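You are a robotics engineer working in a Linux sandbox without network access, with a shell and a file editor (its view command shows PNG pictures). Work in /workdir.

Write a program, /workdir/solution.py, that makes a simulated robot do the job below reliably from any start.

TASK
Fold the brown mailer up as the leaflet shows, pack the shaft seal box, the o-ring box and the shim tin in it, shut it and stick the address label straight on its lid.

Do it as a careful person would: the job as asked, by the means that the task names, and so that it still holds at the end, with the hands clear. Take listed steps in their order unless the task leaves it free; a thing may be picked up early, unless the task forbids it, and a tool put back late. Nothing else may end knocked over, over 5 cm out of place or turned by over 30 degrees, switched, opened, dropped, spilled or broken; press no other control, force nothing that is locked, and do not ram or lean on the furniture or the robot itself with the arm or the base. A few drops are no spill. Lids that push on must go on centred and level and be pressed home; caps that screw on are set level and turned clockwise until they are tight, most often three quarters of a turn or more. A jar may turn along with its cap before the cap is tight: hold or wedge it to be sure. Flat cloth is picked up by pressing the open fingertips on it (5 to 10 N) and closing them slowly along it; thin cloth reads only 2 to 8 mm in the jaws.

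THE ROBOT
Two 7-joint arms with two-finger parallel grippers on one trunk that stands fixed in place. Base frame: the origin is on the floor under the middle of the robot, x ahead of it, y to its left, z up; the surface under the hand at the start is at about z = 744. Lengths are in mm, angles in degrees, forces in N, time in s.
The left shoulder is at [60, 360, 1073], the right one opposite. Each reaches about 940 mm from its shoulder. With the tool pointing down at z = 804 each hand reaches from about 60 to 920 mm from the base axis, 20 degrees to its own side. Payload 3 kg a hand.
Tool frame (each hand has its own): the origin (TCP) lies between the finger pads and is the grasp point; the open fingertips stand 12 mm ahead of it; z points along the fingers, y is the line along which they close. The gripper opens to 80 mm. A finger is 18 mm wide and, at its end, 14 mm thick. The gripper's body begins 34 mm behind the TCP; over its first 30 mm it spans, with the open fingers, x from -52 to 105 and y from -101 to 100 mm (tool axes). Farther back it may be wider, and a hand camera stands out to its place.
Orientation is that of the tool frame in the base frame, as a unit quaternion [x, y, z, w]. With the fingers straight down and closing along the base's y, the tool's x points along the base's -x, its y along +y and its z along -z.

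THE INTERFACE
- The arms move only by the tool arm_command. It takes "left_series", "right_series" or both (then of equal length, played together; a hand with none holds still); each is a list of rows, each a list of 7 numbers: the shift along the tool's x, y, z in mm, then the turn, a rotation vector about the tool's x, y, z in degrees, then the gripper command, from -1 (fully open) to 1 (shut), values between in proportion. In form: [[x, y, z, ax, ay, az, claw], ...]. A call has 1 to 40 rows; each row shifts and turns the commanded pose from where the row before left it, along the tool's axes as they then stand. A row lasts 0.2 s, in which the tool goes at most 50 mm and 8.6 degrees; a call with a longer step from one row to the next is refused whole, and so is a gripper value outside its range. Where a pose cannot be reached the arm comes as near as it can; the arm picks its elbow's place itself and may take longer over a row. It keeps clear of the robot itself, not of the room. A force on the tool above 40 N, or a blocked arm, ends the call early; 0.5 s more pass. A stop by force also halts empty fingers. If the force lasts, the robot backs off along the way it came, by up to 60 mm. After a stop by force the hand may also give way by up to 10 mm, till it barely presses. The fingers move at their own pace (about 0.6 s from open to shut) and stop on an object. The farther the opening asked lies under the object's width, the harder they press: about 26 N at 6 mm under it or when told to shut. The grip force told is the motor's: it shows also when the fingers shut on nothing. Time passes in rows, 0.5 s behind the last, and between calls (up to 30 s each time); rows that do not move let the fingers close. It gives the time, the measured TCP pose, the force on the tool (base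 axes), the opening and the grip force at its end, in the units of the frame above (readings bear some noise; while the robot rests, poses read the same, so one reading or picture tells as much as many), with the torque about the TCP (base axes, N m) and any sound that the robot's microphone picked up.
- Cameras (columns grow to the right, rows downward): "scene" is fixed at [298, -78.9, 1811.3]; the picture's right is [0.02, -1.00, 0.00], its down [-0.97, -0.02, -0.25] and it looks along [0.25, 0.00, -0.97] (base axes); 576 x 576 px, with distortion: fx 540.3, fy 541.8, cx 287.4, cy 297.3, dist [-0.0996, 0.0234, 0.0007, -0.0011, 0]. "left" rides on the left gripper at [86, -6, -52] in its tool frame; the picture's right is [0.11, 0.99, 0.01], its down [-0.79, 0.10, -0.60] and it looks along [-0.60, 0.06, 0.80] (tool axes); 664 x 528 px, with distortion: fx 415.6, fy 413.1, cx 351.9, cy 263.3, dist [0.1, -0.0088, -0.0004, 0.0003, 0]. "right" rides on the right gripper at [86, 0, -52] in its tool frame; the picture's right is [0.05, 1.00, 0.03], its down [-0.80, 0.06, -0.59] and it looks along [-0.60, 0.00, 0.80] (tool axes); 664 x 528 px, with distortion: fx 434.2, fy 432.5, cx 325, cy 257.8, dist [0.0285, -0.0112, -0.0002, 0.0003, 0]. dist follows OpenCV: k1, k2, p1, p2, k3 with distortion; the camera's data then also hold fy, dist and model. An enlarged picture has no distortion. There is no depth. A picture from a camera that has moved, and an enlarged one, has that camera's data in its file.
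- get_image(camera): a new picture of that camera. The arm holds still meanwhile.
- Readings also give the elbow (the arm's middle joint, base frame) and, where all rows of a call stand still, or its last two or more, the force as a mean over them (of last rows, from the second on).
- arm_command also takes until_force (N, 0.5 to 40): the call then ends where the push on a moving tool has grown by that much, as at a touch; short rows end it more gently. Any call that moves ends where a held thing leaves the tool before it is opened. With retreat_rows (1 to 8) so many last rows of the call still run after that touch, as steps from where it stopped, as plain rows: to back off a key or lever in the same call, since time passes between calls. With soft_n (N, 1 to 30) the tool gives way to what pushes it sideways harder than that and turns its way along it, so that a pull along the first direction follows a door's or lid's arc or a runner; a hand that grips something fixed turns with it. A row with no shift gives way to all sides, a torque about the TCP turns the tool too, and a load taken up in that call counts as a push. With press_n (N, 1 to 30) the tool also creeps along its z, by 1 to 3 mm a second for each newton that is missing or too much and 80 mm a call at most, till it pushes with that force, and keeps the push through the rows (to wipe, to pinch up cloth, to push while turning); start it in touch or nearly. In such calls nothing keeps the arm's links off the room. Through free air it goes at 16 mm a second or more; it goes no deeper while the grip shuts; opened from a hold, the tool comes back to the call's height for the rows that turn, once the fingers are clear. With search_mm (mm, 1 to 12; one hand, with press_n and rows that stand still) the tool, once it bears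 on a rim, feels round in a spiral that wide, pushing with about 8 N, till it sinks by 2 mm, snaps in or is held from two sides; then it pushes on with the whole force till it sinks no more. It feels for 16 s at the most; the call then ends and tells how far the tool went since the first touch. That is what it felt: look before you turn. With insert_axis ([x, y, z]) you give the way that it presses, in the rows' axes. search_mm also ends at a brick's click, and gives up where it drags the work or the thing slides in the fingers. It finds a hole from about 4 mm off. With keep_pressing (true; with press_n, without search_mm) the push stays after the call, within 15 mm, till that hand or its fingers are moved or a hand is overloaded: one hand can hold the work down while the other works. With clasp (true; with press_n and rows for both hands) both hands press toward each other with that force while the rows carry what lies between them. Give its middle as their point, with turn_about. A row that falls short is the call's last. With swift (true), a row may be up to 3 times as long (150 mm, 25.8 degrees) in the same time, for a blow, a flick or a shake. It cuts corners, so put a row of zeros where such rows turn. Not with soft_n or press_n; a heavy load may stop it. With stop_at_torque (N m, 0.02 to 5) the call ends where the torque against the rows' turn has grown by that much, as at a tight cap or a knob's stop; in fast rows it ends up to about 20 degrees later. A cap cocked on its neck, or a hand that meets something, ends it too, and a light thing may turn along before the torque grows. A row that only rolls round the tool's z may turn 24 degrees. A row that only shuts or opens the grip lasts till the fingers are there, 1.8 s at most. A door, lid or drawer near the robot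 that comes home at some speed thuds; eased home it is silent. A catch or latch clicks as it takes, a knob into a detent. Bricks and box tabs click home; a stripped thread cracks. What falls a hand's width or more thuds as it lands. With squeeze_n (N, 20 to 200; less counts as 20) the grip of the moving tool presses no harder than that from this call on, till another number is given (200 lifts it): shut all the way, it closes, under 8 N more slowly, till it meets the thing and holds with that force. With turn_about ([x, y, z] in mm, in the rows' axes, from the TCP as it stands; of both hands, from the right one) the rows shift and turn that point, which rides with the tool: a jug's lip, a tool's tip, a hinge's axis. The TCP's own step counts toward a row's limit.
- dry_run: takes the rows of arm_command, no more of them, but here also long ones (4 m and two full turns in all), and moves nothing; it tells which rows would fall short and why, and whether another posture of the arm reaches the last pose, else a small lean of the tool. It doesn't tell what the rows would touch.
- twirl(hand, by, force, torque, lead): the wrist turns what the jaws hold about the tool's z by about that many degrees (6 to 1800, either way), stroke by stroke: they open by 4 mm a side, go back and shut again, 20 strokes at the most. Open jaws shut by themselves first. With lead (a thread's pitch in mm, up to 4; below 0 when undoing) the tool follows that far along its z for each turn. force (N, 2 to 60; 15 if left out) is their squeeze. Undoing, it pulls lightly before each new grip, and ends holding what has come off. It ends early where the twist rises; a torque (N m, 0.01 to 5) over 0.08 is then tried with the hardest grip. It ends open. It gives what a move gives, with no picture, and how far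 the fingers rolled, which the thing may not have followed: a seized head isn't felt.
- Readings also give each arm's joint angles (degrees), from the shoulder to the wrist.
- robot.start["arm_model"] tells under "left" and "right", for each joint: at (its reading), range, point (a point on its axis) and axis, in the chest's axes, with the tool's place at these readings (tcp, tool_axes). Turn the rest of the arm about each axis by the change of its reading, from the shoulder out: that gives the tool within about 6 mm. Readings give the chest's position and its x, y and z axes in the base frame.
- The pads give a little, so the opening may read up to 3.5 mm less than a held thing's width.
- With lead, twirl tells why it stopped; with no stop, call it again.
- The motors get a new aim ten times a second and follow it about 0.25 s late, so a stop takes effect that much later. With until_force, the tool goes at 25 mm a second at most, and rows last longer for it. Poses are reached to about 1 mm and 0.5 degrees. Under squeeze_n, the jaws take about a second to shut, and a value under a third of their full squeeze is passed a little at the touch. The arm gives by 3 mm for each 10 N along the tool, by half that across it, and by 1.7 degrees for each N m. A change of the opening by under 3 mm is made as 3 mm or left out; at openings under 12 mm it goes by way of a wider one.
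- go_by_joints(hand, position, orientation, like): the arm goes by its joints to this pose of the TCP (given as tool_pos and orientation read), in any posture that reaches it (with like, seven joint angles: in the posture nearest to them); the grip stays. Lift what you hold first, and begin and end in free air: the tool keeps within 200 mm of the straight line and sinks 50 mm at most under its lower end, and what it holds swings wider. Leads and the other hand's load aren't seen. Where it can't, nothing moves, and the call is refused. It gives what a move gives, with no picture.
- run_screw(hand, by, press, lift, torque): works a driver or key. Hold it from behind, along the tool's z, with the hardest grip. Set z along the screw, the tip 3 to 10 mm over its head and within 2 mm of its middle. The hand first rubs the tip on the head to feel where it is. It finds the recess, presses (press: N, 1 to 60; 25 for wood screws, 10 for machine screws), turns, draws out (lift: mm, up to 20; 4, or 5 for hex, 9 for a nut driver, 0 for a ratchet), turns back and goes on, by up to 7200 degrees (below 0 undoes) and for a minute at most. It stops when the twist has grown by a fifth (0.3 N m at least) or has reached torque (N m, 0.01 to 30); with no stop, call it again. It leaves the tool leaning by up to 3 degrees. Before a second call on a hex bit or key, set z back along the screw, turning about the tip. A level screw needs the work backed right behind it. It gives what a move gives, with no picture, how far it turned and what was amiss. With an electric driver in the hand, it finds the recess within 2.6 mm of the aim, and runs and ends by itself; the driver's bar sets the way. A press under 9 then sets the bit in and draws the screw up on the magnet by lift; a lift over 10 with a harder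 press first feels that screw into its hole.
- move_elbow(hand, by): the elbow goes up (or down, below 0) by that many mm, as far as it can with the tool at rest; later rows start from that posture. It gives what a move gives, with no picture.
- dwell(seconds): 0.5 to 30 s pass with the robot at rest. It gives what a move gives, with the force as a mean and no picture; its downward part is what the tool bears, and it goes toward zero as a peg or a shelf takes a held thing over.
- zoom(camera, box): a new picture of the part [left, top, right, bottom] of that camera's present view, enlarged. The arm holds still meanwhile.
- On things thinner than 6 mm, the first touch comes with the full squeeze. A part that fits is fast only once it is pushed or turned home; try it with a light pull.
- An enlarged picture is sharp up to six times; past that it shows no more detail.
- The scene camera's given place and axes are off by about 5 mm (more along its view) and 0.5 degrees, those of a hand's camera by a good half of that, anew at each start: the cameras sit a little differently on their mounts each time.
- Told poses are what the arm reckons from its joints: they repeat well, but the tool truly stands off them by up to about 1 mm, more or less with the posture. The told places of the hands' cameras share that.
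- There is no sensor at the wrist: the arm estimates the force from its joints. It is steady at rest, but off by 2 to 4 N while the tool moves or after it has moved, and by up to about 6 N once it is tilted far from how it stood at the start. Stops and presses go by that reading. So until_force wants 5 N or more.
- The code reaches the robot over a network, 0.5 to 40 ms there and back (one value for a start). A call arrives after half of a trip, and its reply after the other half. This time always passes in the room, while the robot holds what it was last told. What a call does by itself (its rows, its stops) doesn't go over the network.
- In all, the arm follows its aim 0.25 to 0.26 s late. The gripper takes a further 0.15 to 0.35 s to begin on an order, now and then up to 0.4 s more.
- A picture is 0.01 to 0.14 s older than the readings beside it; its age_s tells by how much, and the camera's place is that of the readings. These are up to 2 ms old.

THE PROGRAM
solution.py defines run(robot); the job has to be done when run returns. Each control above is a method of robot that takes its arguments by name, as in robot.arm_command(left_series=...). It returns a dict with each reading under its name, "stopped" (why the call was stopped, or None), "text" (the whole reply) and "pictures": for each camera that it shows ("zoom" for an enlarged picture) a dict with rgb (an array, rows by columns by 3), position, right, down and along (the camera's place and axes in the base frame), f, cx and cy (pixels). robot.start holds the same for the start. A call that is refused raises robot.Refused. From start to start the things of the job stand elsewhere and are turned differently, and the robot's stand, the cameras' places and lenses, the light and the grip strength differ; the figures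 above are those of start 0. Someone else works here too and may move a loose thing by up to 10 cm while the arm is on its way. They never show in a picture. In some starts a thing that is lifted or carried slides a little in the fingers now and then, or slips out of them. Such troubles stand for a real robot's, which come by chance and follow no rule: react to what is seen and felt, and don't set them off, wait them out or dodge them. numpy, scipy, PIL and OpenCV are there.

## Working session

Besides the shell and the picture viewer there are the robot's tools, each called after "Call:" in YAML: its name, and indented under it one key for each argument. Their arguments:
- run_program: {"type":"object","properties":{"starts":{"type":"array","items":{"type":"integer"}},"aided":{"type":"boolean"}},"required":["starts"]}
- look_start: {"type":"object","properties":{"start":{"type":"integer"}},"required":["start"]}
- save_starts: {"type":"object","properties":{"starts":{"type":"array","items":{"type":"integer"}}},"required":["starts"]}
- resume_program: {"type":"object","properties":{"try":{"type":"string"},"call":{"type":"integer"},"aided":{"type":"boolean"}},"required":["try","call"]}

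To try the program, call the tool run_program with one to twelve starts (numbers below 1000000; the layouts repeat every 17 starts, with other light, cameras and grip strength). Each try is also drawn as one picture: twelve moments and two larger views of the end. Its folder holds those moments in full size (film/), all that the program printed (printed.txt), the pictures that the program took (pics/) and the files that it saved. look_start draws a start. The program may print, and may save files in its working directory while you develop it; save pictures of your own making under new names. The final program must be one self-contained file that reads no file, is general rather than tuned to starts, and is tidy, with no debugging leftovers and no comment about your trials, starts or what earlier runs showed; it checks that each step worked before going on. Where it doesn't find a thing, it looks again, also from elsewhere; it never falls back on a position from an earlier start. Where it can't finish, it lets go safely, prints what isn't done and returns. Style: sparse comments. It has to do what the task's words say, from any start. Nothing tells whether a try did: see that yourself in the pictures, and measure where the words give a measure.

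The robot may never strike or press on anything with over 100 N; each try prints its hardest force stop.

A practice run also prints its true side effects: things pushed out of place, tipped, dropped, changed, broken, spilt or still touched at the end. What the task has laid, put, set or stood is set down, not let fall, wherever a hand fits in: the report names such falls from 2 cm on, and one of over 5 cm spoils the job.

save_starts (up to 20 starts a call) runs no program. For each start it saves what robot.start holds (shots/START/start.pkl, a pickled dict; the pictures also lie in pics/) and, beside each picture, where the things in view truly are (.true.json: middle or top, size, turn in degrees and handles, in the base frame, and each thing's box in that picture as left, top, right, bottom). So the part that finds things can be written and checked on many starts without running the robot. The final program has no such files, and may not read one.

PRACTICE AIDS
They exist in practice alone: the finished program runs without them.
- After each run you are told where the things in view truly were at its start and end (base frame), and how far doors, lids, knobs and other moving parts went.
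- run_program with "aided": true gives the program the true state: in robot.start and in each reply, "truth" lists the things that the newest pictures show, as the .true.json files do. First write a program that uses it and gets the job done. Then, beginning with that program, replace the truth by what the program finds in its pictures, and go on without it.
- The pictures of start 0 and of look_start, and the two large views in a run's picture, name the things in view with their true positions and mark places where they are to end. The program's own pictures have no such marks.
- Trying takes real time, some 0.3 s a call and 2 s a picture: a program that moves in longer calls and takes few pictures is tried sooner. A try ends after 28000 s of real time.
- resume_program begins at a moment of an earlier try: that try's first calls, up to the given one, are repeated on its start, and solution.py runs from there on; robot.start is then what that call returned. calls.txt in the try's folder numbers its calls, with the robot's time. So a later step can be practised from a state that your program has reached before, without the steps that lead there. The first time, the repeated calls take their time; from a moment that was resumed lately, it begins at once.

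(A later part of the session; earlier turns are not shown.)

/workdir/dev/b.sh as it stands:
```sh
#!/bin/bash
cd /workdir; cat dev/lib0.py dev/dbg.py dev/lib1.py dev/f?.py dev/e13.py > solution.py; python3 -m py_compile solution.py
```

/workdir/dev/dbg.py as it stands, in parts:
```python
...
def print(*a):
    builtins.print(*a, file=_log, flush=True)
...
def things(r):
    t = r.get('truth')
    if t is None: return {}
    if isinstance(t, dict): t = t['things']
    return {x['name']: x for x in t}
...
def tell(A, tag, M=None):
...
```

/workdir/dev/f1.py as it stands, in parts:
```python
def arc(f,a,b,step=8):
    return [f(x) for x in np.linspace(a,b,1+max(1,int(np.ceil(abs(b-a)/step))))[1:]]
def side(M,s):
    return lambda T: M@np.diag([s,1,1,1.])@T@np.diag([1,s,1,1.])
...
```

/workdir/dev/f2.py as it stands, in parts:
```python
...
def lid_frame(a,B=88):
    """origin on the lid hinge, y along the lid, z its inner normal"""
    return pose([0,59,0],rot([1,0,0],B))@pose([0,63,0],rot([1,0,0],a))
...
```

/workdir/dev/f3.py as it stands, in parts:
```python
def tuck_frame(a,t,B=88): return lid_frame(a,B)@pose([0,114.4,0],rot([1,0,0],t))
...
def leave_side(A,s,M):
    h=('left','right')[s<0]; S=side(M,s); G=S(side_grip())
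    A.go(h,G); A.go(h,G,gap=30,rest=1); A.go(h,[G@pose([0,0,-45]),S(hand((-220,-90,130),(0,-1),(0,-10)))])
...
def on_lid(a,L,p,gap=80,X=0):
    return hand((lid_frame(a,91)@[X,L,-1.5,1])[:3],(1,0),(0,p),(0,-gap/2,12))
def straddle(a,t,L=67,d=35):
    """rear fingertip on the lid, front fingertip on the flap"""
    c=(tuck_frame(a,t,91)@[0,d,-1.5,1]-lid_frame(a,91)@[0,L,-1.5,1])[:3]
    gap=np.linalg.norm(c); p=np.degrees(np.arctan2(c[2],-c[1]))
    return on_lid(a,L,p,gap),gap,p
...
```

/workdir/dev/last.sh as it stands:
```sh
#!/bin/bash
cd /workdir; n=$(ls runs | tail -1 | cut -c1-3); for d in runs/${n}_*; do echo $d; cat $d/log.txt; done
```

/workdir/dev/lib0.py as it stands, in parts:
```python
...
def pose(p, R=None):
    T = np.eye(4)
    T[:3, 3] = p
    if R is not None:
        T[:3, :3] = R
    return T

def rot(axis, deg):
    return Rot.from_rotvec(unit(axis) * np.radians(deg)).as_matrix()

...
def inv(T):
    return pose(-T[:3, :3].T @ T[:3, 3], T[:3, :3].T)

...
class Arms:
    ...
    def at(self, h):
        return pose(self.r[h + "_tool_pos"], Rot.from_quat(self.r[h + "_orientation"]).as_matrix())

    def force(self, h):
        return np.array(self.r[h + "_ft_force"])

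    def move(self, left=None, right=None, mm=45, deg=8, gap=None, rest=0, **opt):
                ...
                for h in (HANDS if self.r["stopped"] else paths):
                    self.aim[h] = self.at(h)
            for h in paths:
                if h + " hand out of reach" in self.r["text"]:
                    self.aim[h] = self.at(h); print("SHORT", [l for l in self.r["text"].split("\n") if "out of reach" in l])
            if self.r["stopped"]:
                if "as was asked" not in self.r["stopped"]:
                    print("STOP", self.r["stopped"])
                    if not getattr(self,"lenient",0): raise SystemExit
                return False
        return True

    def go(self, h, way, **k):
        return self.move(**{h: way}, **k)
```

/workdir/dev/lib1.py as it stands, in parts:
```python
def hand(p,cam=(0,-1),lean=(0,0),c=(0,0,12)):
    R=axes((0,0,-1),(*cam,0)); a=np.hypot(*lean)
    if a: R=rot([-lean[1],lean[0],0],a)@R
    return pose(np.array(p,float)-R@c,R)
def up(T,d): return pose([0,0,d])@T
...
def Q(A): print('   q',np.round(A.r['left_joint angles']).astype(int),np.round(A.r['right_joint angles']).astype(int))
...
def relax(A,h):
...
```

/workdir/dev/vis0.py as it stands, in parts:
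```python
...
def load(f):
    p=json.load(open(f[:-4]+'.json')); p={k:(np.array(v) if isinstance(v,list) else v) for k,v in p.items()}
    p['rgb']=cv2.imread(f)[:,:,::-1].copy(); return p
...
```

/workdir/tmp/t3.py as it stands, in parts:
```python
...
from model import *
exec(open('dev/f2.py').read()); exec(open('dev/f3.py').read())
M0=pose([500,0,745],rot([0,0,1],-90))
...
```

Call:
resume_program:
  try: "054_start14"
  call: 225
  aided: true

```text
start 14: the program ran to its end; ended at 584 s after 36 calls; force stops 0; side effects: so mailer lid is still touched; so mailer flap is still touched; so mailer left side is still touched; so mailer left inner is still touched; picture: runs/058_start14/film.png
truly, at the start (base frame, mm): brown mailer middle [509.0, -57.0, 746.0], turned -81.0 degrees; shaft seal box middle [648.0, 323.0, 754.0], turned 12.0 degrees; brown mailer inside top [512.0, -56.0, 747.0], turned -81.0 degrees; o-ring box middle [796.0, 110.0, 752.0], turned 170.0 degrees; shim tin middle [636.0, 228.0, 753.0], turned 161.0 degrees; address label middle [618.0, -300.0, 819.0], turned -106.0 degrees; label feeder middle [656.0, -311.0, 782.0], turned -106.0 degrees; brown mailer right inner wall middle [539.0, -249.0, 746.0], turned to 0.0 degrees (shut 90.0, open 0.0); brown mailer right wall top middle [533.0, -215.0, 746.0], turned to 0.0 degrees (shut 90.0, open 0.0); brown mailer right outer wall middle [528.0, -180.0, 746.0], turned to -0.0 degrees (shut 90.0, open 0.0); brown mailer right back ear middle [615.0, -158.0, 746.0], turned to 0.0 degrees (shut 90.0, open 0.0); brown mailer right front ear middle [439.0, -186.0, 746.0], turned to -0.0 degrees (shut 90.0, open 0.0); brown mailer right lid wing middle [703.0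, -133.0, 746.0], turned to 0.0 degrees (shut 90.0, open 0.0); brown mailer back wall middle [598.0, -43.0, 746.0], turned to -0.0 degrees (shut 90.0, open 0.0); brown mailer left inner wall middle [478.0, 135.0, 746.0], turned to 0.0 degrees (shut 90.0, open 0.0); brown mailer front wall middle [419.0, -71.0, 746.0], turned to 0.0 degrees (shut 90.0, open 0.0)
truly, at the end (base frame, mm): brown mailer middle [500.0, 49.0, 746.0], turned -90.0 degrees; shaft seal box middle [529.0, 75.0, 757.0], turned 0.0 degrees; brown mailer inside top [504.0, 49.0, 747.0], turned -90.0 degrees; o-ring box middle [506.0, 20.0, 755.0], turned 179.0 degrees; shim tin middle [476.0, 76.0, 756.0], turned 161.0 degrees; address label middle [618.0, -300.0, 819.0], turned -106.0 degrees; brown mailer left front ear middle [467.0, 139.0, 776.0], turned to 89.5 degrees (shut 90.0, open 0.0); brown mailer left wall top middle [500.0, 139.0, 809.0], turned to 91.1 degrees (shut 90.0, open 0.0); brown mailer tuck flap middle [546.0, 49.0, 896.0], turned to 165.8 degrees (shut 90.0, open 0.0); brown mailer left outer wall middle [500.0, 143.0, 778.0], turned to 89.6 degrees (shut 90.0, open 0.0); brown mailer lid middle [555.0, 49.0, 866.0], turned to 1.7 degrees (shut 90.0, open 0.0); brown mailer right lid wing middle [531.0, -32.0, 866.0], turned to 91.0 degrees (shut 90.0, open 0.0); brown mailer front wall middle [441.0, 49.0, 777.0], turned to 90.3 degrees (shut 90.0, open 0.0); brown mailer left lid wing middle [531.0, 132.0, 866.0], turned to 87.4 degrees (shut 90.0, open 0.0); brown mailer right wall top middle [499.0, -41.0, 809.0], turned to 79.9 degrees (shut 90.0, open 0.0); brown mailer back wall middle [558.0, 49.0, 777.0], turned to 91.2 degrees (shut 90.0, open 0.0)
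truly, parts that move: brown mailer right inner wall turns from 90 (shut) to 0 (open) degrees: 0 at the start, 0 to 0 on the way, 0 at the end; brown mailer right wall top turns from 90 (shut) to 0 (open) degrees: 0 at the start, 0 to 79.9 on the way, 79.9 at the end; brown mailer right outer wall turns from 90 (shut) to 0 (open) degrees: -0 at the start, -0 to -0 on the way, -0 at the end; brown mailer right back ear turns from 90 (shut) to 0 (open) degrees: 0 at the start, 0 to 0 on the way, 0 at the end; brown mailer right front ear turns from 90 (shut) to 0 (open) degrees: -0 at the start, -0 to -0 on the way, -0 at the end; brown mailer right lid wing turns from 90 (shut) to 0 (open) degrees: 0 at the start, 0 to 91.2 on the way, 91 at the end; brown mailer back wall turns from 90 (shut) to 0 (open) degrees: -0 at the start, -0 to 91.2 on the way, 91.2 at the end; brown mailer left inner wall turns from 90 (shut) to 0 (open) degrees: 0 at the start, 0 to 89.4 on the way, 89.3 at the end
```

```bash
cd /workdir && dev/last.sh | sed 's/l\[[^r]*r\[/r[/'
```

```text
runs/058_start14
63.629336786384236 51.927071554717266
down t510 M[500 49 746] y-90 t0 | r[40.2 34. 167. ] f[1 -1 -2] g80 | F=90 lid=2 tuck=78 Lo=90 Lt=91 Li=89 Rt=80 eLF=90 wL=87 wR=91 B~91
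   q [-10  24  31 141 -96  18 109] [  4  58  41  67  -1 106 -47]
t78 t511 M[500 49 746] y-90 t0 | r[40.4 39.1 160.9] f[2 -2 0] g64 | F=90 lid=2 tuck=78 Lo=90 Lt=91 Li=89 Rt=80 eLF=90 wL=87 wR=91 B~91
t92 t512 M[500 50 746] y-90 t0 | r[40.2 38.5 156.4] f[0 -1 1] g57 | F=90 lid=3 tuck=90 Lo=90 Lt=91 Li=89 Rt=80 eLF=90 wL=87 wR=91 B~91
t106 t513 M[500 49 746] y-90 t0 | r[39.8 39.1 152.8] f[-1 -3 0] g50 | F=90 lid=3 tuck=103 Lo=90 Lt=91 Li=89 Rt=80 eLF=90 wL=87 wR=91 B~91
t120 t514 M[500 50 746] y-90 t0 | r[40.5 40.7 148.3] f[1 -2 1] g42 | F=90 lid=4 tuck=118 Lo=90 Lt=91 Li=89 Rt=80 eLF=90 wL=87 wR=91 B~91
t135 t516 M[500 50 746] y-90 t0 | r[40.4 43.6 144.7] f[0 -2 4] g34 | F=90 lid=3 tuck=133 Lo=90 Lt=91 Li=89 Rt=80 eLF=90 wL=87 wR=91 B~91
t150 t517 M[500 50 746] y-90 t0 | r[40.2 47.1 140.1] f[0 -1 4] g22 | F=90 lid=3 tuck=152 Lo=90 Lt=91 Li=89 Rt=80 eLF=90 wL=87 wR=91 B~91
t165 t518 M[500 50 746] y-90 t0 | r[40.1 51.4 137.3] f[1 -1 0] g13 | F=90 lid=2 tuck=165 Lo=90 Lt=91 Li=89 Rt=80 eLF=90 wL=87 wR=91 B~92
held t526 M[500 50 746] y-90 t0 | r[40.4 55.1 137.3] f[0 -2 2] g8 | F=90 lid=2 tuck=172 Lo=90 Lt=91 Li=89 Rt=80 eLF=90 wL=87 wR=91 B~91
rest t531 M[500 49 746] y-90 t0 | r[40.1 39. 160.1] f[2 0 -1] g63 | F=90 lid=2 tuck=103 Lo=90 Lt=91 Li=89 Rt=80 eLF=90 wL=87 wR=91 B~92
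rest t542 M[500 49 746] y-90 t0 | r[40. 39.1 160.3] f[2 -1 -1] g63 | F=90 lid=2 tuck=103 Lo=90 Lt=91 Li=89 Rt=80 eLF=90 wL=87 wR=91 B~91
held t562 M[499 49 746] y-90 t0 | r[40.4 54.8 136.7] f[-1 -2 2] g8 | F=90 lid=1 tuck=172 Lo=90 Lt=91 Li=89 Rt=80 eLF=90 wL=87 wR=91 B~91
rest t567 M[500 49 746] y-90 t0 | r[40.4 38.8 160.6] f[1 -2 -3] g62 | F=90 lid=2 tuck=104 Lo=90 Lt=91 Li=89 Rt=80 eLF=90 wL=87 wR=91 B~91
rest t578 M[500 49 746] y-90 t0 | r[40.4 39. 160.7] f[3 -2 -2] g62 | F=90 lid=2 tuck=104 Lo=90 Lt=91 Li=89 Rt=80 eLF=90 wL=87 wR=91 B~91
STOP stopped in row 3 (right hand): the held thing left the tool; the commanded pose is now the measured one
```

```bash
cd /workdir && python3 - <<'E'
s=open('dev/f3.py').read()
i=s.index('def straddle(')
s=s[:i]+'''def straddle(a,t,X=40,L=80,d=31):
    c=(tuck_frame(a,t,91)@[0,d,-1.5,1]-lid_frame(a,91)@[0,L,-1.5,1])[:3]
    gap=np.linalg.norm(c); p=np.degrees(np.arctan2(c[2],-c[1]))
    return on_lid(a,L,p,gap,X),gap,p
def shut(A,s,M,t0=78,X=25):
    w=('right','left')[s<0]; S=side(M,s); L=80; a=0
    T,g,p=straddle(a,t0,X)
    A.go(w,[S(on_lid(a,100,10,X=X)),S(on_lid(a,L,p,X=X))]); tell(A,'down',M); Q(A)
    for t in (t0,95,112,130):
        T,g,p=straddle(a,t,X); A.go(w,S(T),gap=g,mm=5,rest=1); tell(A,'t%d'%t,M)
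    leave_side(A,1,M); tell(A,'left',M); a0=0
    for a in (10,20,30,40,50):
        A.go(w,arc(lambda a:S(straddle(a,130,X)[0]),a0,a,3),rest=1); tell(A,'a%d'%a,M); a0=a
    T,g,p=straddle(50,115,X); A.go(w,S(T),gap=g,mm=5,rest=1)
    for a in (58,63,68):
        A.go(w,arc(lambda a:S(straddle(a,115,X)[0]),a0,a,3),rest=1); tell(A,'a%d'%a,M); a0=a
    T,g,p=straddle(68,115,X); Q(A); print(g,p)
    A.go(w,S(on_lid(68,L,p+10,g+15,X)),gap=g+15,mm=4,rest=1); p+=10; g+=15
    tell(A,'open',M)
    f=lambda a:S(on_lid(a,L,np.interp(a,[68,74,90],[p,0,3]),g,X)); a0=68
    for a in (80,86,90,93):
        A.go(w,arc(f,a0,a,3),rest=1); tell(A,'a%d'%a,M); a0=a
    A.go(w,A.aim[w],rest=30)
    A.go(w,up(A.aim[w],40),mm=8); tell(A,'off',M); A.go(w,up(A.aim[w],100),rest=30); tell(A,'off',M)
'''
open('dev/f3.py','w').write(s)
s=open('dev/lib0.py').read()
s=s.replace("""if not getattr(self,"lenient",0): raise""","""if "left the tool" not in self.r["stopped"]: raise""")
open('dev/lib0.py','w').write(s)
E
cat > dev/e13.py <<'E'

def run(robot):
    A = Arms(robot); A.z0=745.8
    M=pose([500,49,A.z0],rot([0,0,1],-90))
    shut(A,1,M)
E
dev/b.sh
```

```text
(no output)
```

Call:
resume_program:
  try: "054_start14"
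  call: 225
  aided: true

```text
start 14: the program ran to its end; ended at 554 s after 25 calls; force stops 0; side effects: none; picture: runs/059_start14/film.png
truly, at the start (base frame, mm): brown mailer middle [509.0, -57.0, 746.0], turned -81.0 degrees; shaft seal box middle [648.0, 323.0, 754.0], turned 12.0 degrees; brown mailer inside top [512.0, -56.0, 747.0], turned -81.0 degrees; o-ring box middle [796.0, 110.0, 752.0], turned 170.0 degrees; shim tin middle [636.0, 228.0, 753.0], turned 161.0 degrees; address label middle [618.0, -300.0, 819.0], turned -106.0 degrees; label feeder middle [656.0, -311.0, 782.0], turned -106.0 degrees; brown mailer right inner wall middle [539.0, -249.0, 746.0], turned to 0.0 degrees (shut 90.0, open 0.0); brown mailer right wall top middle [533.0, -215.0, 746.0], turned to 0.0 degrees (shut 90.0, open 0.0); brown mailer right outer wall middle [528.0, -180.0, 746.0], turned to -0.0 degrees (shut 90.0, open 0.0); brown mailer right back ear middle [615.0, -158.0, 746.0], turned to 0.0 degrees (shut 90.0, open 0.0); brown mailer right front ear middle [439.0, -186.0, 746.0], turned to -0.0 degrees (shut 90.0, open 0.0); brown mailer right lid wing middle [703.0, -133.0, 746.0], turned to 0.0 degrees (shut 90.0, open 0.0); brown mailer back wall middle [598.0, -43.0, 746.0], turned to -0.0 degrees (shut 90.0, open 0.0); brown mailer left inner wall middle [478.0, 135.0, 746.0], turned to 0.0 degrees (shut 90.0, open 0.0); brown mailer front wall middle [419.0, -71.0, 746.0], turned to 0.0 degrees (shut 90.0, open 0.0)
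truly, at the end (base frame, mm): brown mailer middle [499.0, 48.0, 746.0], turned -91.0 degrees; address label middle [618.0, -300.0, 819.0], turned -106.0 degrees; brown mailer lid middle [500.0, 48.0, 806.0], turned to 91.5 degrees (shut 90.0, open 0.0); brown mailer right wall top middle [497.0, -42.0, 809.0], turned to 79.9 degrees (shut 90.0, open 0.0); brown mailer left wall top middle [500.0, 138.0, 809.0], turned to 90.2 degrees (shut 90.0, open 0.0); brown mailer left front ear middle [467.0, 139.0, 776.0], turned to 89.5 degrees (shut 90.0, open 0.0); brown mailer front wall middle [440.0, 49.0, 777.0], turned to 89.4 degrees (shut 90.0, open 0.0); brown mailer tuck flap middle [443.0, 49.0, 776.0], turned to 88.1 degrees (shut 90.0, open 0.0); brown mailer right lid wing middle [499.0, -33.0, 783.0], turned to 91.1 degrees (shut 90.0, open 0.0); brown mailer left outer wall middle [500.0, 142.0, 778.0], turned to 89.6 degrees (shut 90.0, open 0.0); brown mailer right inner wall middle [497.0, -38.0, 779.0], turned to 99.3 degrees (shut 90.0, open 0.0); brown mailer left inner wall middle [500.0, 135.0, 778.0], turned to 89.2 degrees (shut 90.0, open 0.0); brown mailer left lid wing middle [501.0, 131.0, 783.0], turned to 89.1 degrees (shut 90.0, open 0.0); brown mailer back wall middle [557.0, 47.0, 777.0], turned to 90.8 degrees (shut 90.0, open 0.0); label feeder middle [656.0, -311.0, 782.0], turned -106.0 degrees
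truly, parts that move: brown mailer right inner wall turns from 90 (shut) to 0 (open) degrees: 0 at the start, 0 to 99.3 on the way, 99.3 at the end; brown mailer right wall top turns from 90 (shut) to 0 (open) degrees: 0 at the start, 0 to 79.9 on the way, 79.9 at the end; brown mailer right outer wall turns from 90 (shut) to 0 (open) degrees: -0 at the start, -0 to 89.7 on the way, 89.6 at the end; brown mailer right back ear turns from 90 (shut) to 0 (open) degrees: 0 at the start, 0 to 89.5 on the way, 89.5 at the end; brown mailer right front ear turns from 90 (shut) to 0 (open) degrees: -0 at the start, -0 to -0 on the way, -0 at the end; brown mailer right lid wing turns from 90 (shut) to 0 (open) degrees: 0 at the start, 0 to 91.2 on the way, 91.1 at the end; brown mailer back wall turns from 90 (shut) to 0 (open) degrees: -0 at the start, -0 to 91.2 on the way, 90.8 at the end; brown mailer left inner wall turns from 90 (shut) to 0 (open) degrees: 0 at the start, 0 to 89.3 on the way, 89.2 at the end
```

```bash
cd /workdir && dev/last.sh | sed 's/l\[[^r]*r\[/r[/'
```

```text
runs/059_start14
down t510 M[500 50 746] y-90 t0 | r[25.4 33.3 175.8] f[1 -2 -1] g80 | F=90 B=91 tuck=78 Lo=90 Lt=91 Li=89 eLF=90 wL=87 wR=91
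   q [-10  24  31 141 -96  18 110] [  7  61  41  61  -2 109 -46]
t78 t511 M[500 49 746] y-90 t0 | r[25.6 42.1 164.5] f[3 -2 0] g53 | F=90 B=91 lid=-1 tuck=78 Lo=90 Lt=91 Li=89 eLF=90 wL=87 wR=91
t95 t512 M[500 50 746] y-90 t0 | r[24.8 40.9 159.9] f[0 -1 2] g47 | F=90 B=91 lid=1 tuck=94 Lo=90 Lt=91 Li=89 eLF=90 wL=87 wR=91
t112 t513 M[500 50 746] y-90 t0 | r[25.2 42.5 155.5] f[0 -3 2] g39 | F=90 tuck=111 Lo=90 Lt=91 Li=89 Rt=80 eLF=90 wL=87 wR=91 B~91
t130 t514 M[500 50 746] y-90 t0 | r[25.3 44.9 152.1] f[2 -2 3] g30 | F=90 tuck=128 Lo=90 Lt=91 Li=89 Rt=80 eLF=90 wL=87 wR=91 B~91
left t518 M[500 49 746] y-90 t0 | r[25.4 44.9 151.6] f[1 -1 4] g30 | B=91 tuck=129 Lt=90 Ro=90 Rt=80 Ri=99 eRB=90 wL=87 wR=91
a10 t520 M[500 49 746] y-90 t0 | r[25.4 29.7 147.7] f[0 -2 1] g31 | B=91 lid=9 tuck=129 Lt=90 Ro=90 Rt=80 Ri=99 eRB=90 wL=87 wR=91
a20 t521 M[500 49 746] y-90 t0 | r[25.5 15.6 141.4] f[0 -2 1] g30 | F=90 B=91 lid=20 tuck=130 Ro=90 Rt=80 Ri=99 eRB=90 wL=87 wR=91
a30 t523 M[500 50 746] y-90 t0 | r[24.9 2.5 133.1] f[-1 -1 2] g31 | F=90 B=91 lid=30 tuck=129 Ro=90 Rt=80 Ri=99 eRB=90 wL=87 wR=91
a40 t524 M[502 49 746] y-90 t0 | r[25.5 -8.5 122.3] f[-1 0 0] g31 | F=90 B=91 lid=41 tuck=127 Ro=90 Rt=80 Ri=99 eRB=90 wL=88 wR=91
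a50 t526 M[503 49 746] y-90 t0 | r[25.5 -18.2 109.1] f[-2 -1 0] g31 | F=90 B=91 lid=51 tuck=125 Ro=90 Rt=80 Ri=99 eRB=90 wL=88 wR=91
a58 t530 M[501 49 746] y-90 t0 | r[25.2 -27.9 98.8] f[-1 0 3] g37 | F=90 B=91 lid=58 tuck=114 Ro=90 Rt=80 Ri=99 eRB=90 wL=88 wR=91
a63 t531 M[503 49 746] y-90 t0 | r[25.5 -30.2 91.3] f[-1 -2 3] g37 | F=90 B=91 lid=64 tuck=112 Ro=90 Rt=80 Ri=99 eRB=90 wL=88 wR=91
a68 t532 M[504 49 746] y-90 t0 | r[25.2 -32.6 83.2] f[-2 -1 2] g37 | F=90 B=91 lid=69 tuck=109 Ro=90 Rt=80 Ri=99 eRB=90 wL=89 wR=91
   q [  0 -13  18 170   5  13  13] [ 28  23  16 130 -85  27  30]
37.778553987068655 -32.1468531712455
open t533 M[501 48 746] y-91 t0 | r[25.4 -40.7 83.5] f[-1 -1 2] g53 | F=90 B=91 lid=68 tuck=104 Ro=90 Rt=80 Ri=99 eRB=90 wL=88 wR=91
a80 t535 M[499 48 746] y-91 t0 | r[25.1 -47.2 77.6] f[-2 0 2] g53 | F=90 B=91 lid=80 tuck=99 Ro=90 Rt=80 Ri=99 eRB=90 wL=89 wR=91
a86 t536 M[499 48 746] y-91 t0 | r[25.1 -48.2 70.7] f[0 -2 2] g53 | F=90 B=91 lid=85 tuck=94 Ro=90 Rt=80 Ri=99 eRB=90 wL=89 wR=91
a90 t537 M[499 48 746] y-91 t0 | r[24.9 -48. 65.1] f[0 -1 3] g53 | F=89 B=91 lid=90 tuck=90 Ro=90 Rt=80 Ri=99 eRB=90 wL=89 wR=91
a93 t538 M[499 48 746] y-91 t0 | r[25.1 -47.7 63. ] f[1 -4 7] g52 | F=89 B=91 lid=91 tuck=88 Ro=90 Rt=80 Ri=99 eRB=90 wL=89 wR=91
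off t546 M[499 48 746] y-91 t0 | r[25.7 -48.3 99.7] f[-1 -1 -3] g53 | F=89 B=91 lid=92 tuck=88 Lt=90 Ro=90 Rt=80 Ri=99 eRB=90 wR=91
off t554 M[499 48 746] y-91 t0 | r[25.3 -48.9 200.1] f[-2 0 1] g53 | F=89 lid=92 tuck=88 Lo=90 Lt=90 Li=89 Rt=80 Ri=99 eLF=90 wR=91 B~91
```

```bash
cd /workdir && tail -2 runs/059_start14/calls.txt | cut -c1-200; cat dev/vis0.py dev/mont.py dev/rect.py; python3 - <<'E'
import json,glob
for s in (14,3):
    t=json.load(open(glob.glob(f'shots/{s}/pics/*scene*.true.json')[0]))
    t=t['things'] if isinstance(t,dict) else t
    for x in t:
        if 'label' in x['name']: print(x)
E
ls runs/018_start5 runs/018_start5/pics
```

```text
249 546.4 s arm_command
250 553.5 s arm_command
import numpy as np, cv2, pickle, json
def project(p, P):
    D = np.asarray(P,float) - p['position']
    z = D @ p['along']; x = D @ p['right']/z; y = D @ p['down']/z
    if p.get('dist') is not None:
        k1,k2,p1,p2,k3 = p['dist']; r2=x*x+y*y; k=1+r2*(k1+r2*(k2+r2*k3))
        x,y = x*k+2*p1*x*y+p2*(r2+2*x*x), y*k+p1*(r2+2*y*y)+2*p2*x*y
    return np.stack([p['f']*x+p['cx'], p.get('fy',p['f'])*y+p['cy']],-1)
def load(f):
    p=json.load(open(f[:-4]+'.json')); p={k:(np.array(v) if isinstance(v,list) else v) for k,v in p.items()}
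    p['rgb']=cv2.imread(f)[:,:,::-1].copy(); return p
def truth(i):
    return {t['name']:t for t in json.load(open(f'shots/{i}/pics/000_scene.true.json'))['things']}
import cv2, numpy as np, glob, sys
# usage: mont.py out cols width pattern...
out, cols, w = sys.argv[1], int(sys.argv[2]), int(sys.argv[3])
fs=[]
for p in sys.argv[4:]: fs+=sorted(glob.glob(p))
ims=[]
for f in fs:
    im=cv2.imread(f); s=w/im.shape[1]
    im=cv2.resize(im,(w,int(im.shape[0]*s)),interpolation=cv2.INTER_AREA if s<1 else cv2.INTER_CUBIC)
    cv2.putText(im,f.split('/')[-1][:-4],(4,16),0,0.55,(0,0,255),2)
    ims.append(im)
h=max(i.shape[0] for i in ims)
ims=[np.vstack([i,np.zeros((h-i.shape[0],w,3),np.uint8)]) for i in ims]
while len(ims)%cols: ims.append(np.zeros_like(ims[0]))
cv2.imwrite(out,np.vstack([np.hstack(ims[r:r+cols]) for r in range(0,len(ims),cols)]))
print(len(fs))
import sys,pickle,numpy as np,cv2
sys.path.insert(0,'dev')
from vis0 import project
from lib0 import *
o=pickle.load(open('runs/018_start5/out.pkl','rb'))
M=pose([452,-5,744],rot([0,0,1],-112.2))
s=3.6
xs=np.arange(-240,240,1/s); ys=np.arange(310,-140,-1/s)
X,Y=np.meshgrid(xs,ys)
def rect(M):
    P=np.stack([X,Y,0*X+1.5,0*X+1],-1)@M.T
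    out=np.zeros(X.shape+(3,),np.uint8)
    for k in ('zoom','z0','z1','z2','z3'):
        p=o[k]['pictures']['zoom']; p={a:(np.array(b) if isinstance(b,list) else b) for a,b in p.items()}
        uv=project(p,P[...,:3]).astype(np.float32)
        im=cv2.remap(p['rgb'],uv[...,0],uv[...,1],cv2.INTER_CUBIC)
        ok=(uv[...,0]>2)&(uv[...,1]>2)&(uv[...,0]<p['rgb'].shape[1]-3)&(uv[...,1]<p['rgb'].shape[0]-3)
        out[ok]=im[ok]
    return out
# centre by symmetry
for it in range(2):
    out=rect(M); f=out.astype(float); m=((f[...,0]-f[...,2])/(f.sum(-1)+1)>0.16).astype(np.uint8)
    m=cv2.morphologyEx(m,cv2.MORPH_CLOSE,np.ones((15,15))); n,l,st,c=cv2.connectedComponentsWithStats(m); m=l==1+np.argmax(st[1:,4])
    rows=[(ys[i],xs[m[i]].mean()) for i in range(len(ys)) if m[i].sum()>100 and (abs(ys[i])<45 or 245<ys[i]<265 or -100<ys[i]<-70)]
    a,b=np.polyfit(*np.array(rows).T,1); yc=np.mean([Y[m&(abs(X-k*125)<20)&(abs(Y)<70)&(abs(X)>147)].mean() if 0 else Y[m&(abs(X-k*185)<20)].mean() for k in (-1,1)])
    print(a,b,yc); M=M@pose([b,yc,0],rot([0,0,1],-np.degrees(a)))
out=rect(M)[...,::-1].copy()
for v in range(-240,311,10):
    for w in range(-240,311,10):
        cv2.circle(out,(int((v+240)*s),int((310-w)*s)),2 if v%50==0 and w%50==0 else 0,(0,0,255),-1 if v%50==0 and w%50==0 else 2)
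for v in range(-200,301,50):
    cv2.putText(out,str(v),(int((v+240)*s)-12,14),0,0.5,(255,0,0),1); cv2.putText(out,str(v),(0,int((310-v)*s)+4),0,0.5,(255,0,0),1)
cv2.imwrite('tmp/b.png',out); print(o['zoom']['pictures']['zoom']['rgb'].shape)
cs,_=cv2.findContours(m.astype(np.uint8),cv2.RETR_EXTERNAL,cv2.CHAIN_APPROX_NONE)
c=cv2.approxPolyDP(max(cs,key=len),2.5,True)[:,0]
print([(round(xs[a],1),round(ys[b],1)) for a,b in c.tolist()].__repr__().replace('np.float64',''))
{'name': 'address label', 'centre': [618.0, -300.0, 819.0], 'size': [60.0, 85.0, 0.0], 'yaw': -106.0, 'tilt': 0, 'foot_top_z': [819.0, 820.0], 'box': [287, 149, 332, 192]}
{'name': 'label feeder', 'centre': [656.0, -311.0, 782.0], 'size': [120.0, 118.0, 75.0], 'yaw': -106.0, 'tilt': 0, 'foot_top_z': [744.0, 819.0], 'box': [256, 127, 330, 211]}
runs/018_start5:
calls.txt
film
film.png
log.txt
out.pkl
pics
printed.txt
solution.py

runs/018_start5/pics:
000_left.json
000_left.png
000_right.json
000_right.png
000_scene.json
000_scene.png
002_scene.json
002_scene.png
003_zoom.json
003_zoom.png
004_zoom.json
004_zoom.png
005_zoom.json
005_zoom.png
006_zoom.json
006_zoom.png
007_zoom.json
007_zoom.png
```

```bash
cd /workdir && cat >> dev/lib1.py <<'E'
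def project(p, P):
    D = np.asarray(P,float) - p['position']
    z = D @ p['along']; x = D @ p['right']/z; y = D @ p['down']/z
    if p.get('dist') is not None:
        k1,k2,p1,p2,k3 = p['dist']; r2=x*x+y*y; k=1+r2*(k1+r2*(k2+r2*k3))
        x,y = x*k+2*p1*x*y+p2*(r2+2*x*x), y*k+p1*(r2+2*y*y)+2*p2*x*y
    return np.stack([p['f']*x+p['cx'], p.get('fy',p['f'])*y+p['cy']],-1)
E
cat > dev/e13.py <<'E'

def run(robot):
    A = Arms(robot); A.z0=745.8
    L=pose([618,-300,819],rot([0,0,1],-106))
    h='right'
    A.go(h,[up(A.aim[h],60),L@hand((0,-50,130),(0,-1))],gap=40); relax(A,h); Q(A)
    robot.get_image(camera=h)
    A.go(h,L@hand((0,-110,60),(0,-1),(0,0))); robot.get_image(camera=h); Q(A)
    A.go(h,[L@hand((0,-60,120),(1,0)),L@hand((85,-20,-10),(1,0),(20,0))]); robot.get_image(camera=h); Q(A)
    A.go(h,[L@hand((85,-20,150),(1,0)),hand((740,-60,1000),(-1,0),(-10,0))]);robot.get_image(camera=h)
E
dev/b.sh
```

```text
(no output)
```

Call:
resume_program:
  try: "059_start14"
  call: 250
  aided: true

```text
start 14: the program ran to its end; ended at 567 s after 8 calls; force stops 0; side effects: none; picture: runs/060_start14/film.png
truly, at the start (base frame, mm): brown mailer middle [509.0, -57.0, 746.0], turned -81.0 degrees; shaft seal box middle [648.0, 323.0, 754.0], turned 12.0 degrees; brown mailer inside top [512.0, -56.0, 747.0], turned -81.0 degrees; o-ring box middle [796.0, 110.0, 752.0], turned 170.0 degrees; shim tin middle [636.0, 228.0, 753.0], turned 161.0 degrees; address label middle [618.0, -300.0, 819.0], turned -106.0 degrees; label feeder middle [656.0, -311.0, 782.0], turned -106.0 degrees; brown mailer right inner wall middle [539.0, -249.0, 746.0], turned to 0.0 degrees (shut 90.0, open 0.0); brown mailer right wall top middle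 [533.0, -215.0, 746.0], turned to 0.0 degrees (shut 90.0, open 0.0); brown mailer right outer wall middle [528.0, -180.0, 746.0], turned to -0.0 degrees (shut 90.0, open 0.0); brown mailer right back ear middle [615.0, -158.0, 746.0], turned to 0.0 degrees (shut 90.0, open 0.0); brown mailer right front ear middle [439.0, -186.0, 746.0], turned to -0.0 degrees (shut 90.0, open 0.0); brown mailer right lid wing middle [703.0, -133.0, 746.0], turned to 0.0 degrees (shut 90.0, open 0.0); brown mailer back wall middle [598.0, -43.0, 746.0], turned to -0.0 degrees (shut 90.0, open 0.0); brown mailer left inner wall middle [478.0, 135.0, 746.0], turned to 0.0 degrees (shut 90.0, open 0.0); brown mailer front wall middle [419.0, -71.0, 746.0], turned to 0.0 degrees (shut 90.0, open 0.0)
truly, at the end (base frame, mm): brown mailer middle [499.0, 48.0, 746.0], turned -91.0 degrees; brown mailer left wall top middle [500.0, 138.0, 809.0], turned to 90.2 degrees (shut 90.0, open 0.0); brown mailer left front ear middle [467.0, 139.0, 776.0], turned to 89.5 degrees (shut 90.0, open 0.0); brown mailer left outer wall middle [500.0, 142.0, 778.0], turned to 89.6 degrees (shut 90.0, open 0.0); brown mailer left lid wing middle [501.0, 131.0, 783.0], turned to 89.1 degrees (shut 90.0, open 0.0); brown mailer front wall middle [440.0, 49.0, 777.0], turned to 89.4 degrees (shut 90.0, open 0.0); brown mailer tuck flap middle [443.0, 49.0, 776.0], turned to 88.1 degrees (shut 90.0, open 0.0); brown mailer lid middle [500.0, 48.0, 806.0], turned to 91.5 degrees (shut 90.0, open 0.0); mailer leaflet middle [944.0, -130.0, 877.0], turned -99.0 degrees; brown mailer back wall middle [557.0, 47.0, 777.0], turned to 90.8 degrees (shut 90.0, open 0.0); brown mailer right wall top middle [497.0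, -42.0, 809.0], turned to 79.9 degrees (shut 90.0, open 0.0); brown mailer right inner wall middle [497.0, -38.0, 779.0], turned to 99.3 degrees (shut 90.0, open 0.0); brown mailer right outer wall middle [497.0, -45.0, 778.0], turned to 89.6 degrees (shut 90.0, open 0.0); label feeder middle [656.0, -311.0, 782.0], turned -106.0 degrees
truly, parts that move: brown mailer right inner wall turns from 90 (shut) to 0 (open) degrees: 0 at the start, 0 to 99.3 on the way, 99.3 at the end; brown mailer right wall top turns from 90 (shut) to 0 (open) degrees: 0 at the start, 0 to 79.9 on the way, 79.9 at the end; brown mailer right outer wall turns from 90 (shut) to 0 (open) degrees: -0 at the start, -0 to 89.7 on the way, 89.6 at the end; brown mailer right back ear turns from 90 (shut) to 0 (open) degrees: 0 at the start, 0 to 89.5 on the way, 89.5 at the end; brown mailer right front ear turns from 90 (shut) to 0 (open) degrees: -0 at the start, -0 to -0 on the way, -0 at the end; brown mailer right lid wing turns from 90 (shut) to 0 (open) degrees: 0 at the start, 0 to 91.2 on the way, 91.1 at the end; brown mailer back wall turns from 90 (shut) to 0 (open) degrees: -0 at the start, -0 to 91.2 on the way, 90.8 at the end; brown mailer left inner wall turns from 90 (shut) to 0 (open) degrees: 0 at the start, 0 to 89.3 on the way, 89.2 at the end
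```

```bash
cd /workdir && dev/last.sh; python3 dev/mont.py tmp/a.png 2 664 'runs/060_start14/pics/2*right.png'
```

```text
runs/060_start14
   q [  0 -13  18 170   5  13  13] [-22   4  30 132  -2  45  26]
   q [  0 -13  18 170   5  13  13] [-20   4  30 145  -4  32  30]
   q [  0 -13  18 170   5  13  13] [-44  26  38 136  12  21 -95]Traceback (most recent call last):
  File "/workdir/dev/mont.py", line 12, in <module>
    h=max(i.shape[0] for i in ims)
ValueError: max() iterable argument is empty
```

View /workdir/tmp/a.png

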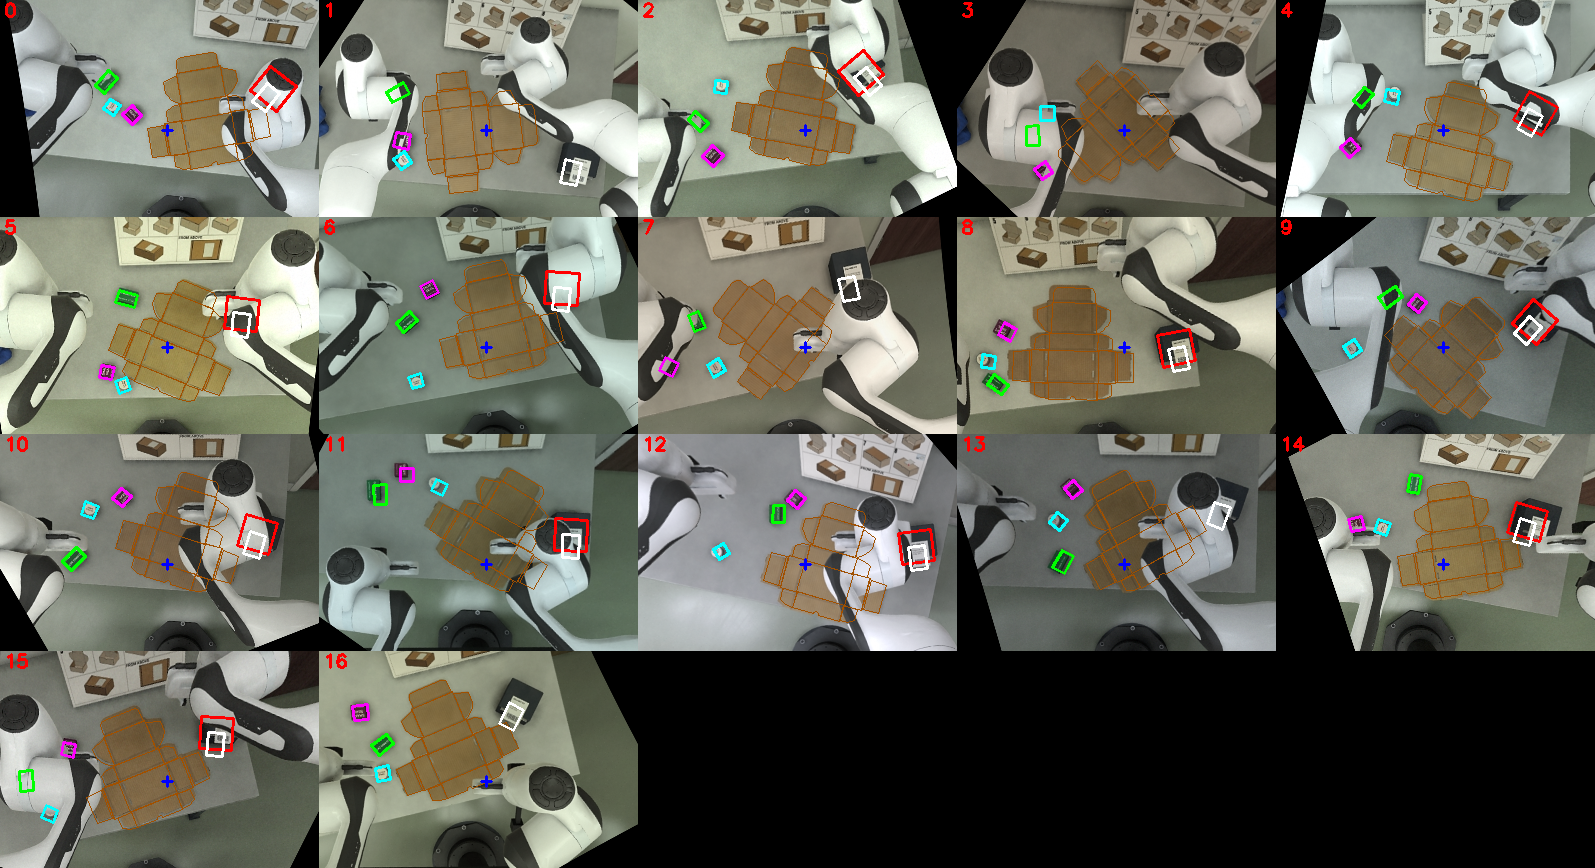

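```bash
cd /workdir && cp tmp/a.png tmp/layouts.png; ls runs/060_start14/pics | grep png; python3 dev/mont.py tmp/a.png 2 664 $(ls runs/060_start14/pics/*right.png | tail -4)
```

```text
313_right.png
315_right.png
318_right.png
320_right.png
4
```

View /workdir/tmp/a.png

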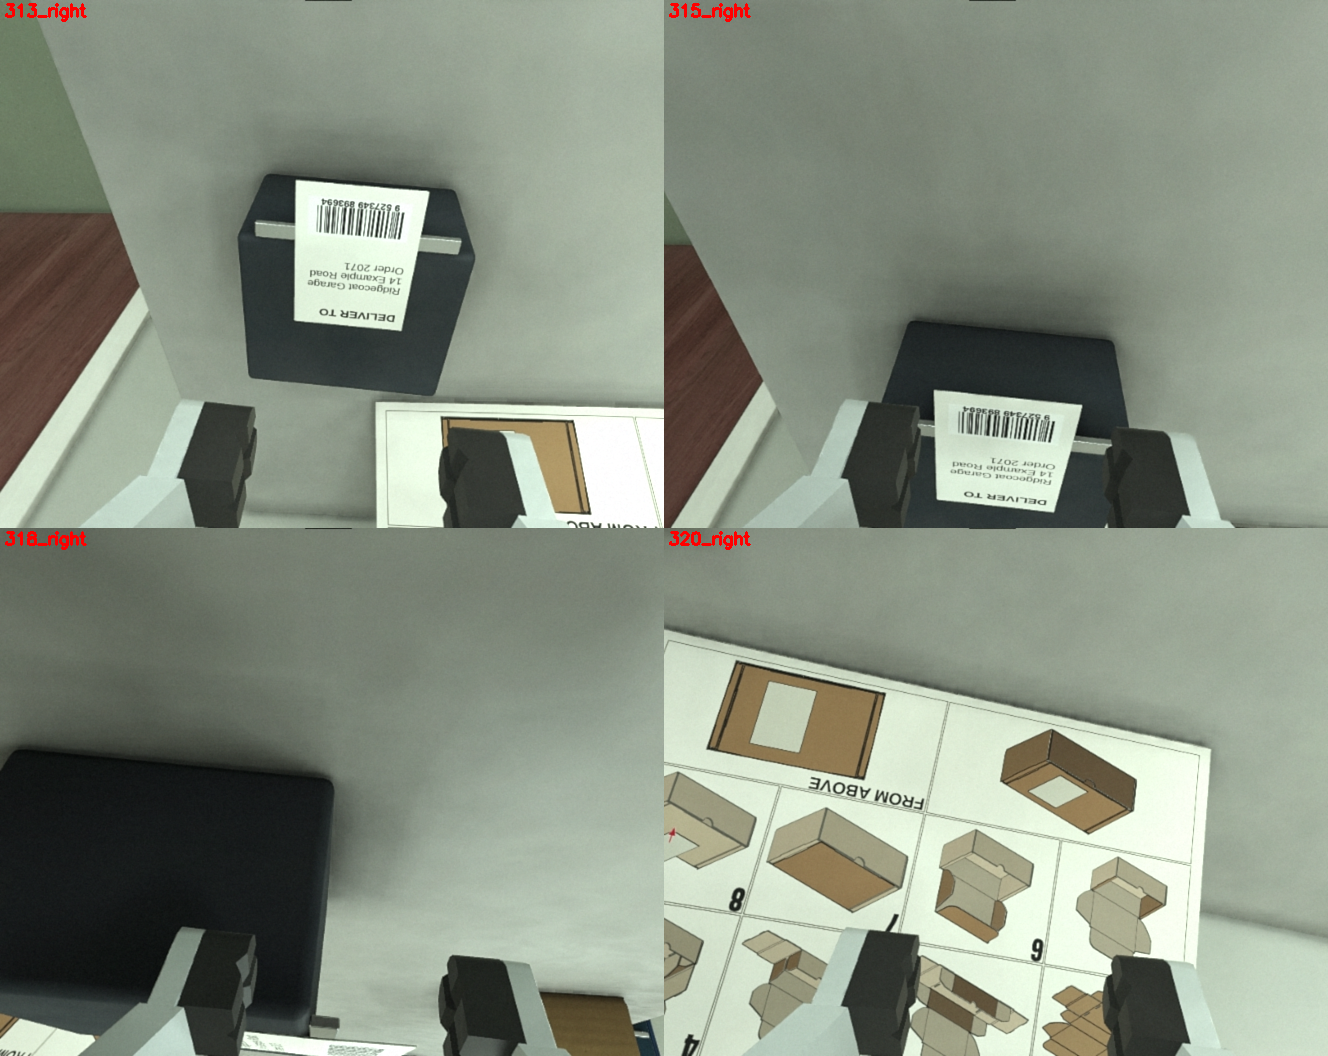

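```bash
cd /workdir && cat > tmp/t4.py <<'E'
import sys; sys.path.insert(0,'dev')
from vis0 import *; from lib0 import *
L=pose([618,-300,819.3],rot([0,0,1],-106)); s=3; ims=[]
for n in (313,315):
    p=load(f'runs/060_start14/pics/{n}_right.png')
    X,Y=np.meshgrid(np.arange(-75,75,1/s),np.arange(110,-60,-1/s))
    uv=project(p,(np.stack([X,Y,0*X,0*X+1],-1)@L.T)[...,:3]).astype(np.float32)
    im=cv2.remap(p['rgb'],uv[...,0],uv[...,1],cv2.INTER_CUBIC)[...,::-1].copy()
    for a in range(-70,71,10):
        for b in range(-50,101,10): cv2.circle(im,(int((a+75)*s),int((110-b)*s)),3 if a==0 and b==0 else 1,(0,0,255),-1)
    ims.append(im)
p=load('runs/060_start14/pics/320_right.png')
H=cv2.getPerspectiveTransform(np.float32([[199,251],[43,220],[73,133],[222,165]]),np.float32([[20,100],[398,100],[398,342],[20,342]]))
ims.append(cv2.warpPerspective(p['rgb'][...,::-1],H,(420,510)))
cv2.imwrite('tmp/a.png',np.hstack(ims))
E
python3 tmp/t4.py
```

```text
(no output)
```

View /workdir/tmp/a.png

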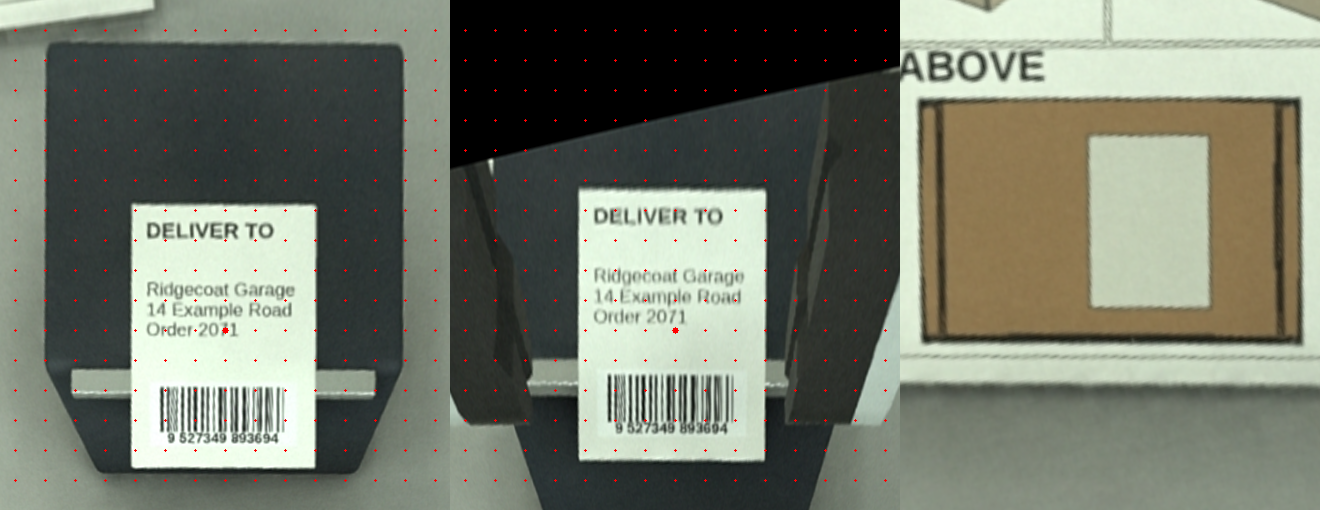

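```bash
cd /workdir && cat > dev/e13.py <<'E'

def lab(A,tag,F):
    t=things(A.r).get('address label'); h='right'
    print(tag,'t%.0f'%A.r['time'],(inv(F)@A.at(h)@[0,0,12,1])[:3],F[:3,:3].T@A.force(h),A.r[h+'_grip_width'],t and ((inv(F)@[*t['centre'],1])[:3],{k:v for k,v in t.items() if k not in('name','centre','box')}))
def run(robot):
    A = Arms(robot); A.z0=745.8
    L=pose([618,-300,819.3],rot([0,0,1],-106)); M=pose([499,48,A.z0],rot([0,0,1],-91))
    h='right'
    G=lambda y,z,p=-52:L@hand((0,y,z),(1,0),(0,p))
    A.go(h,[up(A.aim[h],60),G(-28,0)@pose([0,0,-80])],gap=30); relax(A,h); Q(A)
    A.go(h,G(-28,0),mm=15); lab(A,'at',L); robot.get_image(camera=h)
    A.go(h,G(-28,0),gap=0,rest=3); lab(A,'shut',L); robot.get_image(camera=h)
    for l in (25,50,75,110):
        A.go(h,G(-28+.29*l,.71*l),mm=4,rest=1); lab(A,'l%d'%l,L); robot.get_image(camera=h)
    A.go(h,[G(0,130),M@hand((20,-20,170),(1,0),(0,-52))],mm=25); lab(A,'over',M); Q(A)
    A.go('left',[M@hand((-220,0,200),(-1,0)),M@hand((-120,10,150),(-1,0),(-40,0))]); robot.get_image(camera='left'); lab(A,'over',M)
E
dev/b.sh
```

```text
(no output)
```

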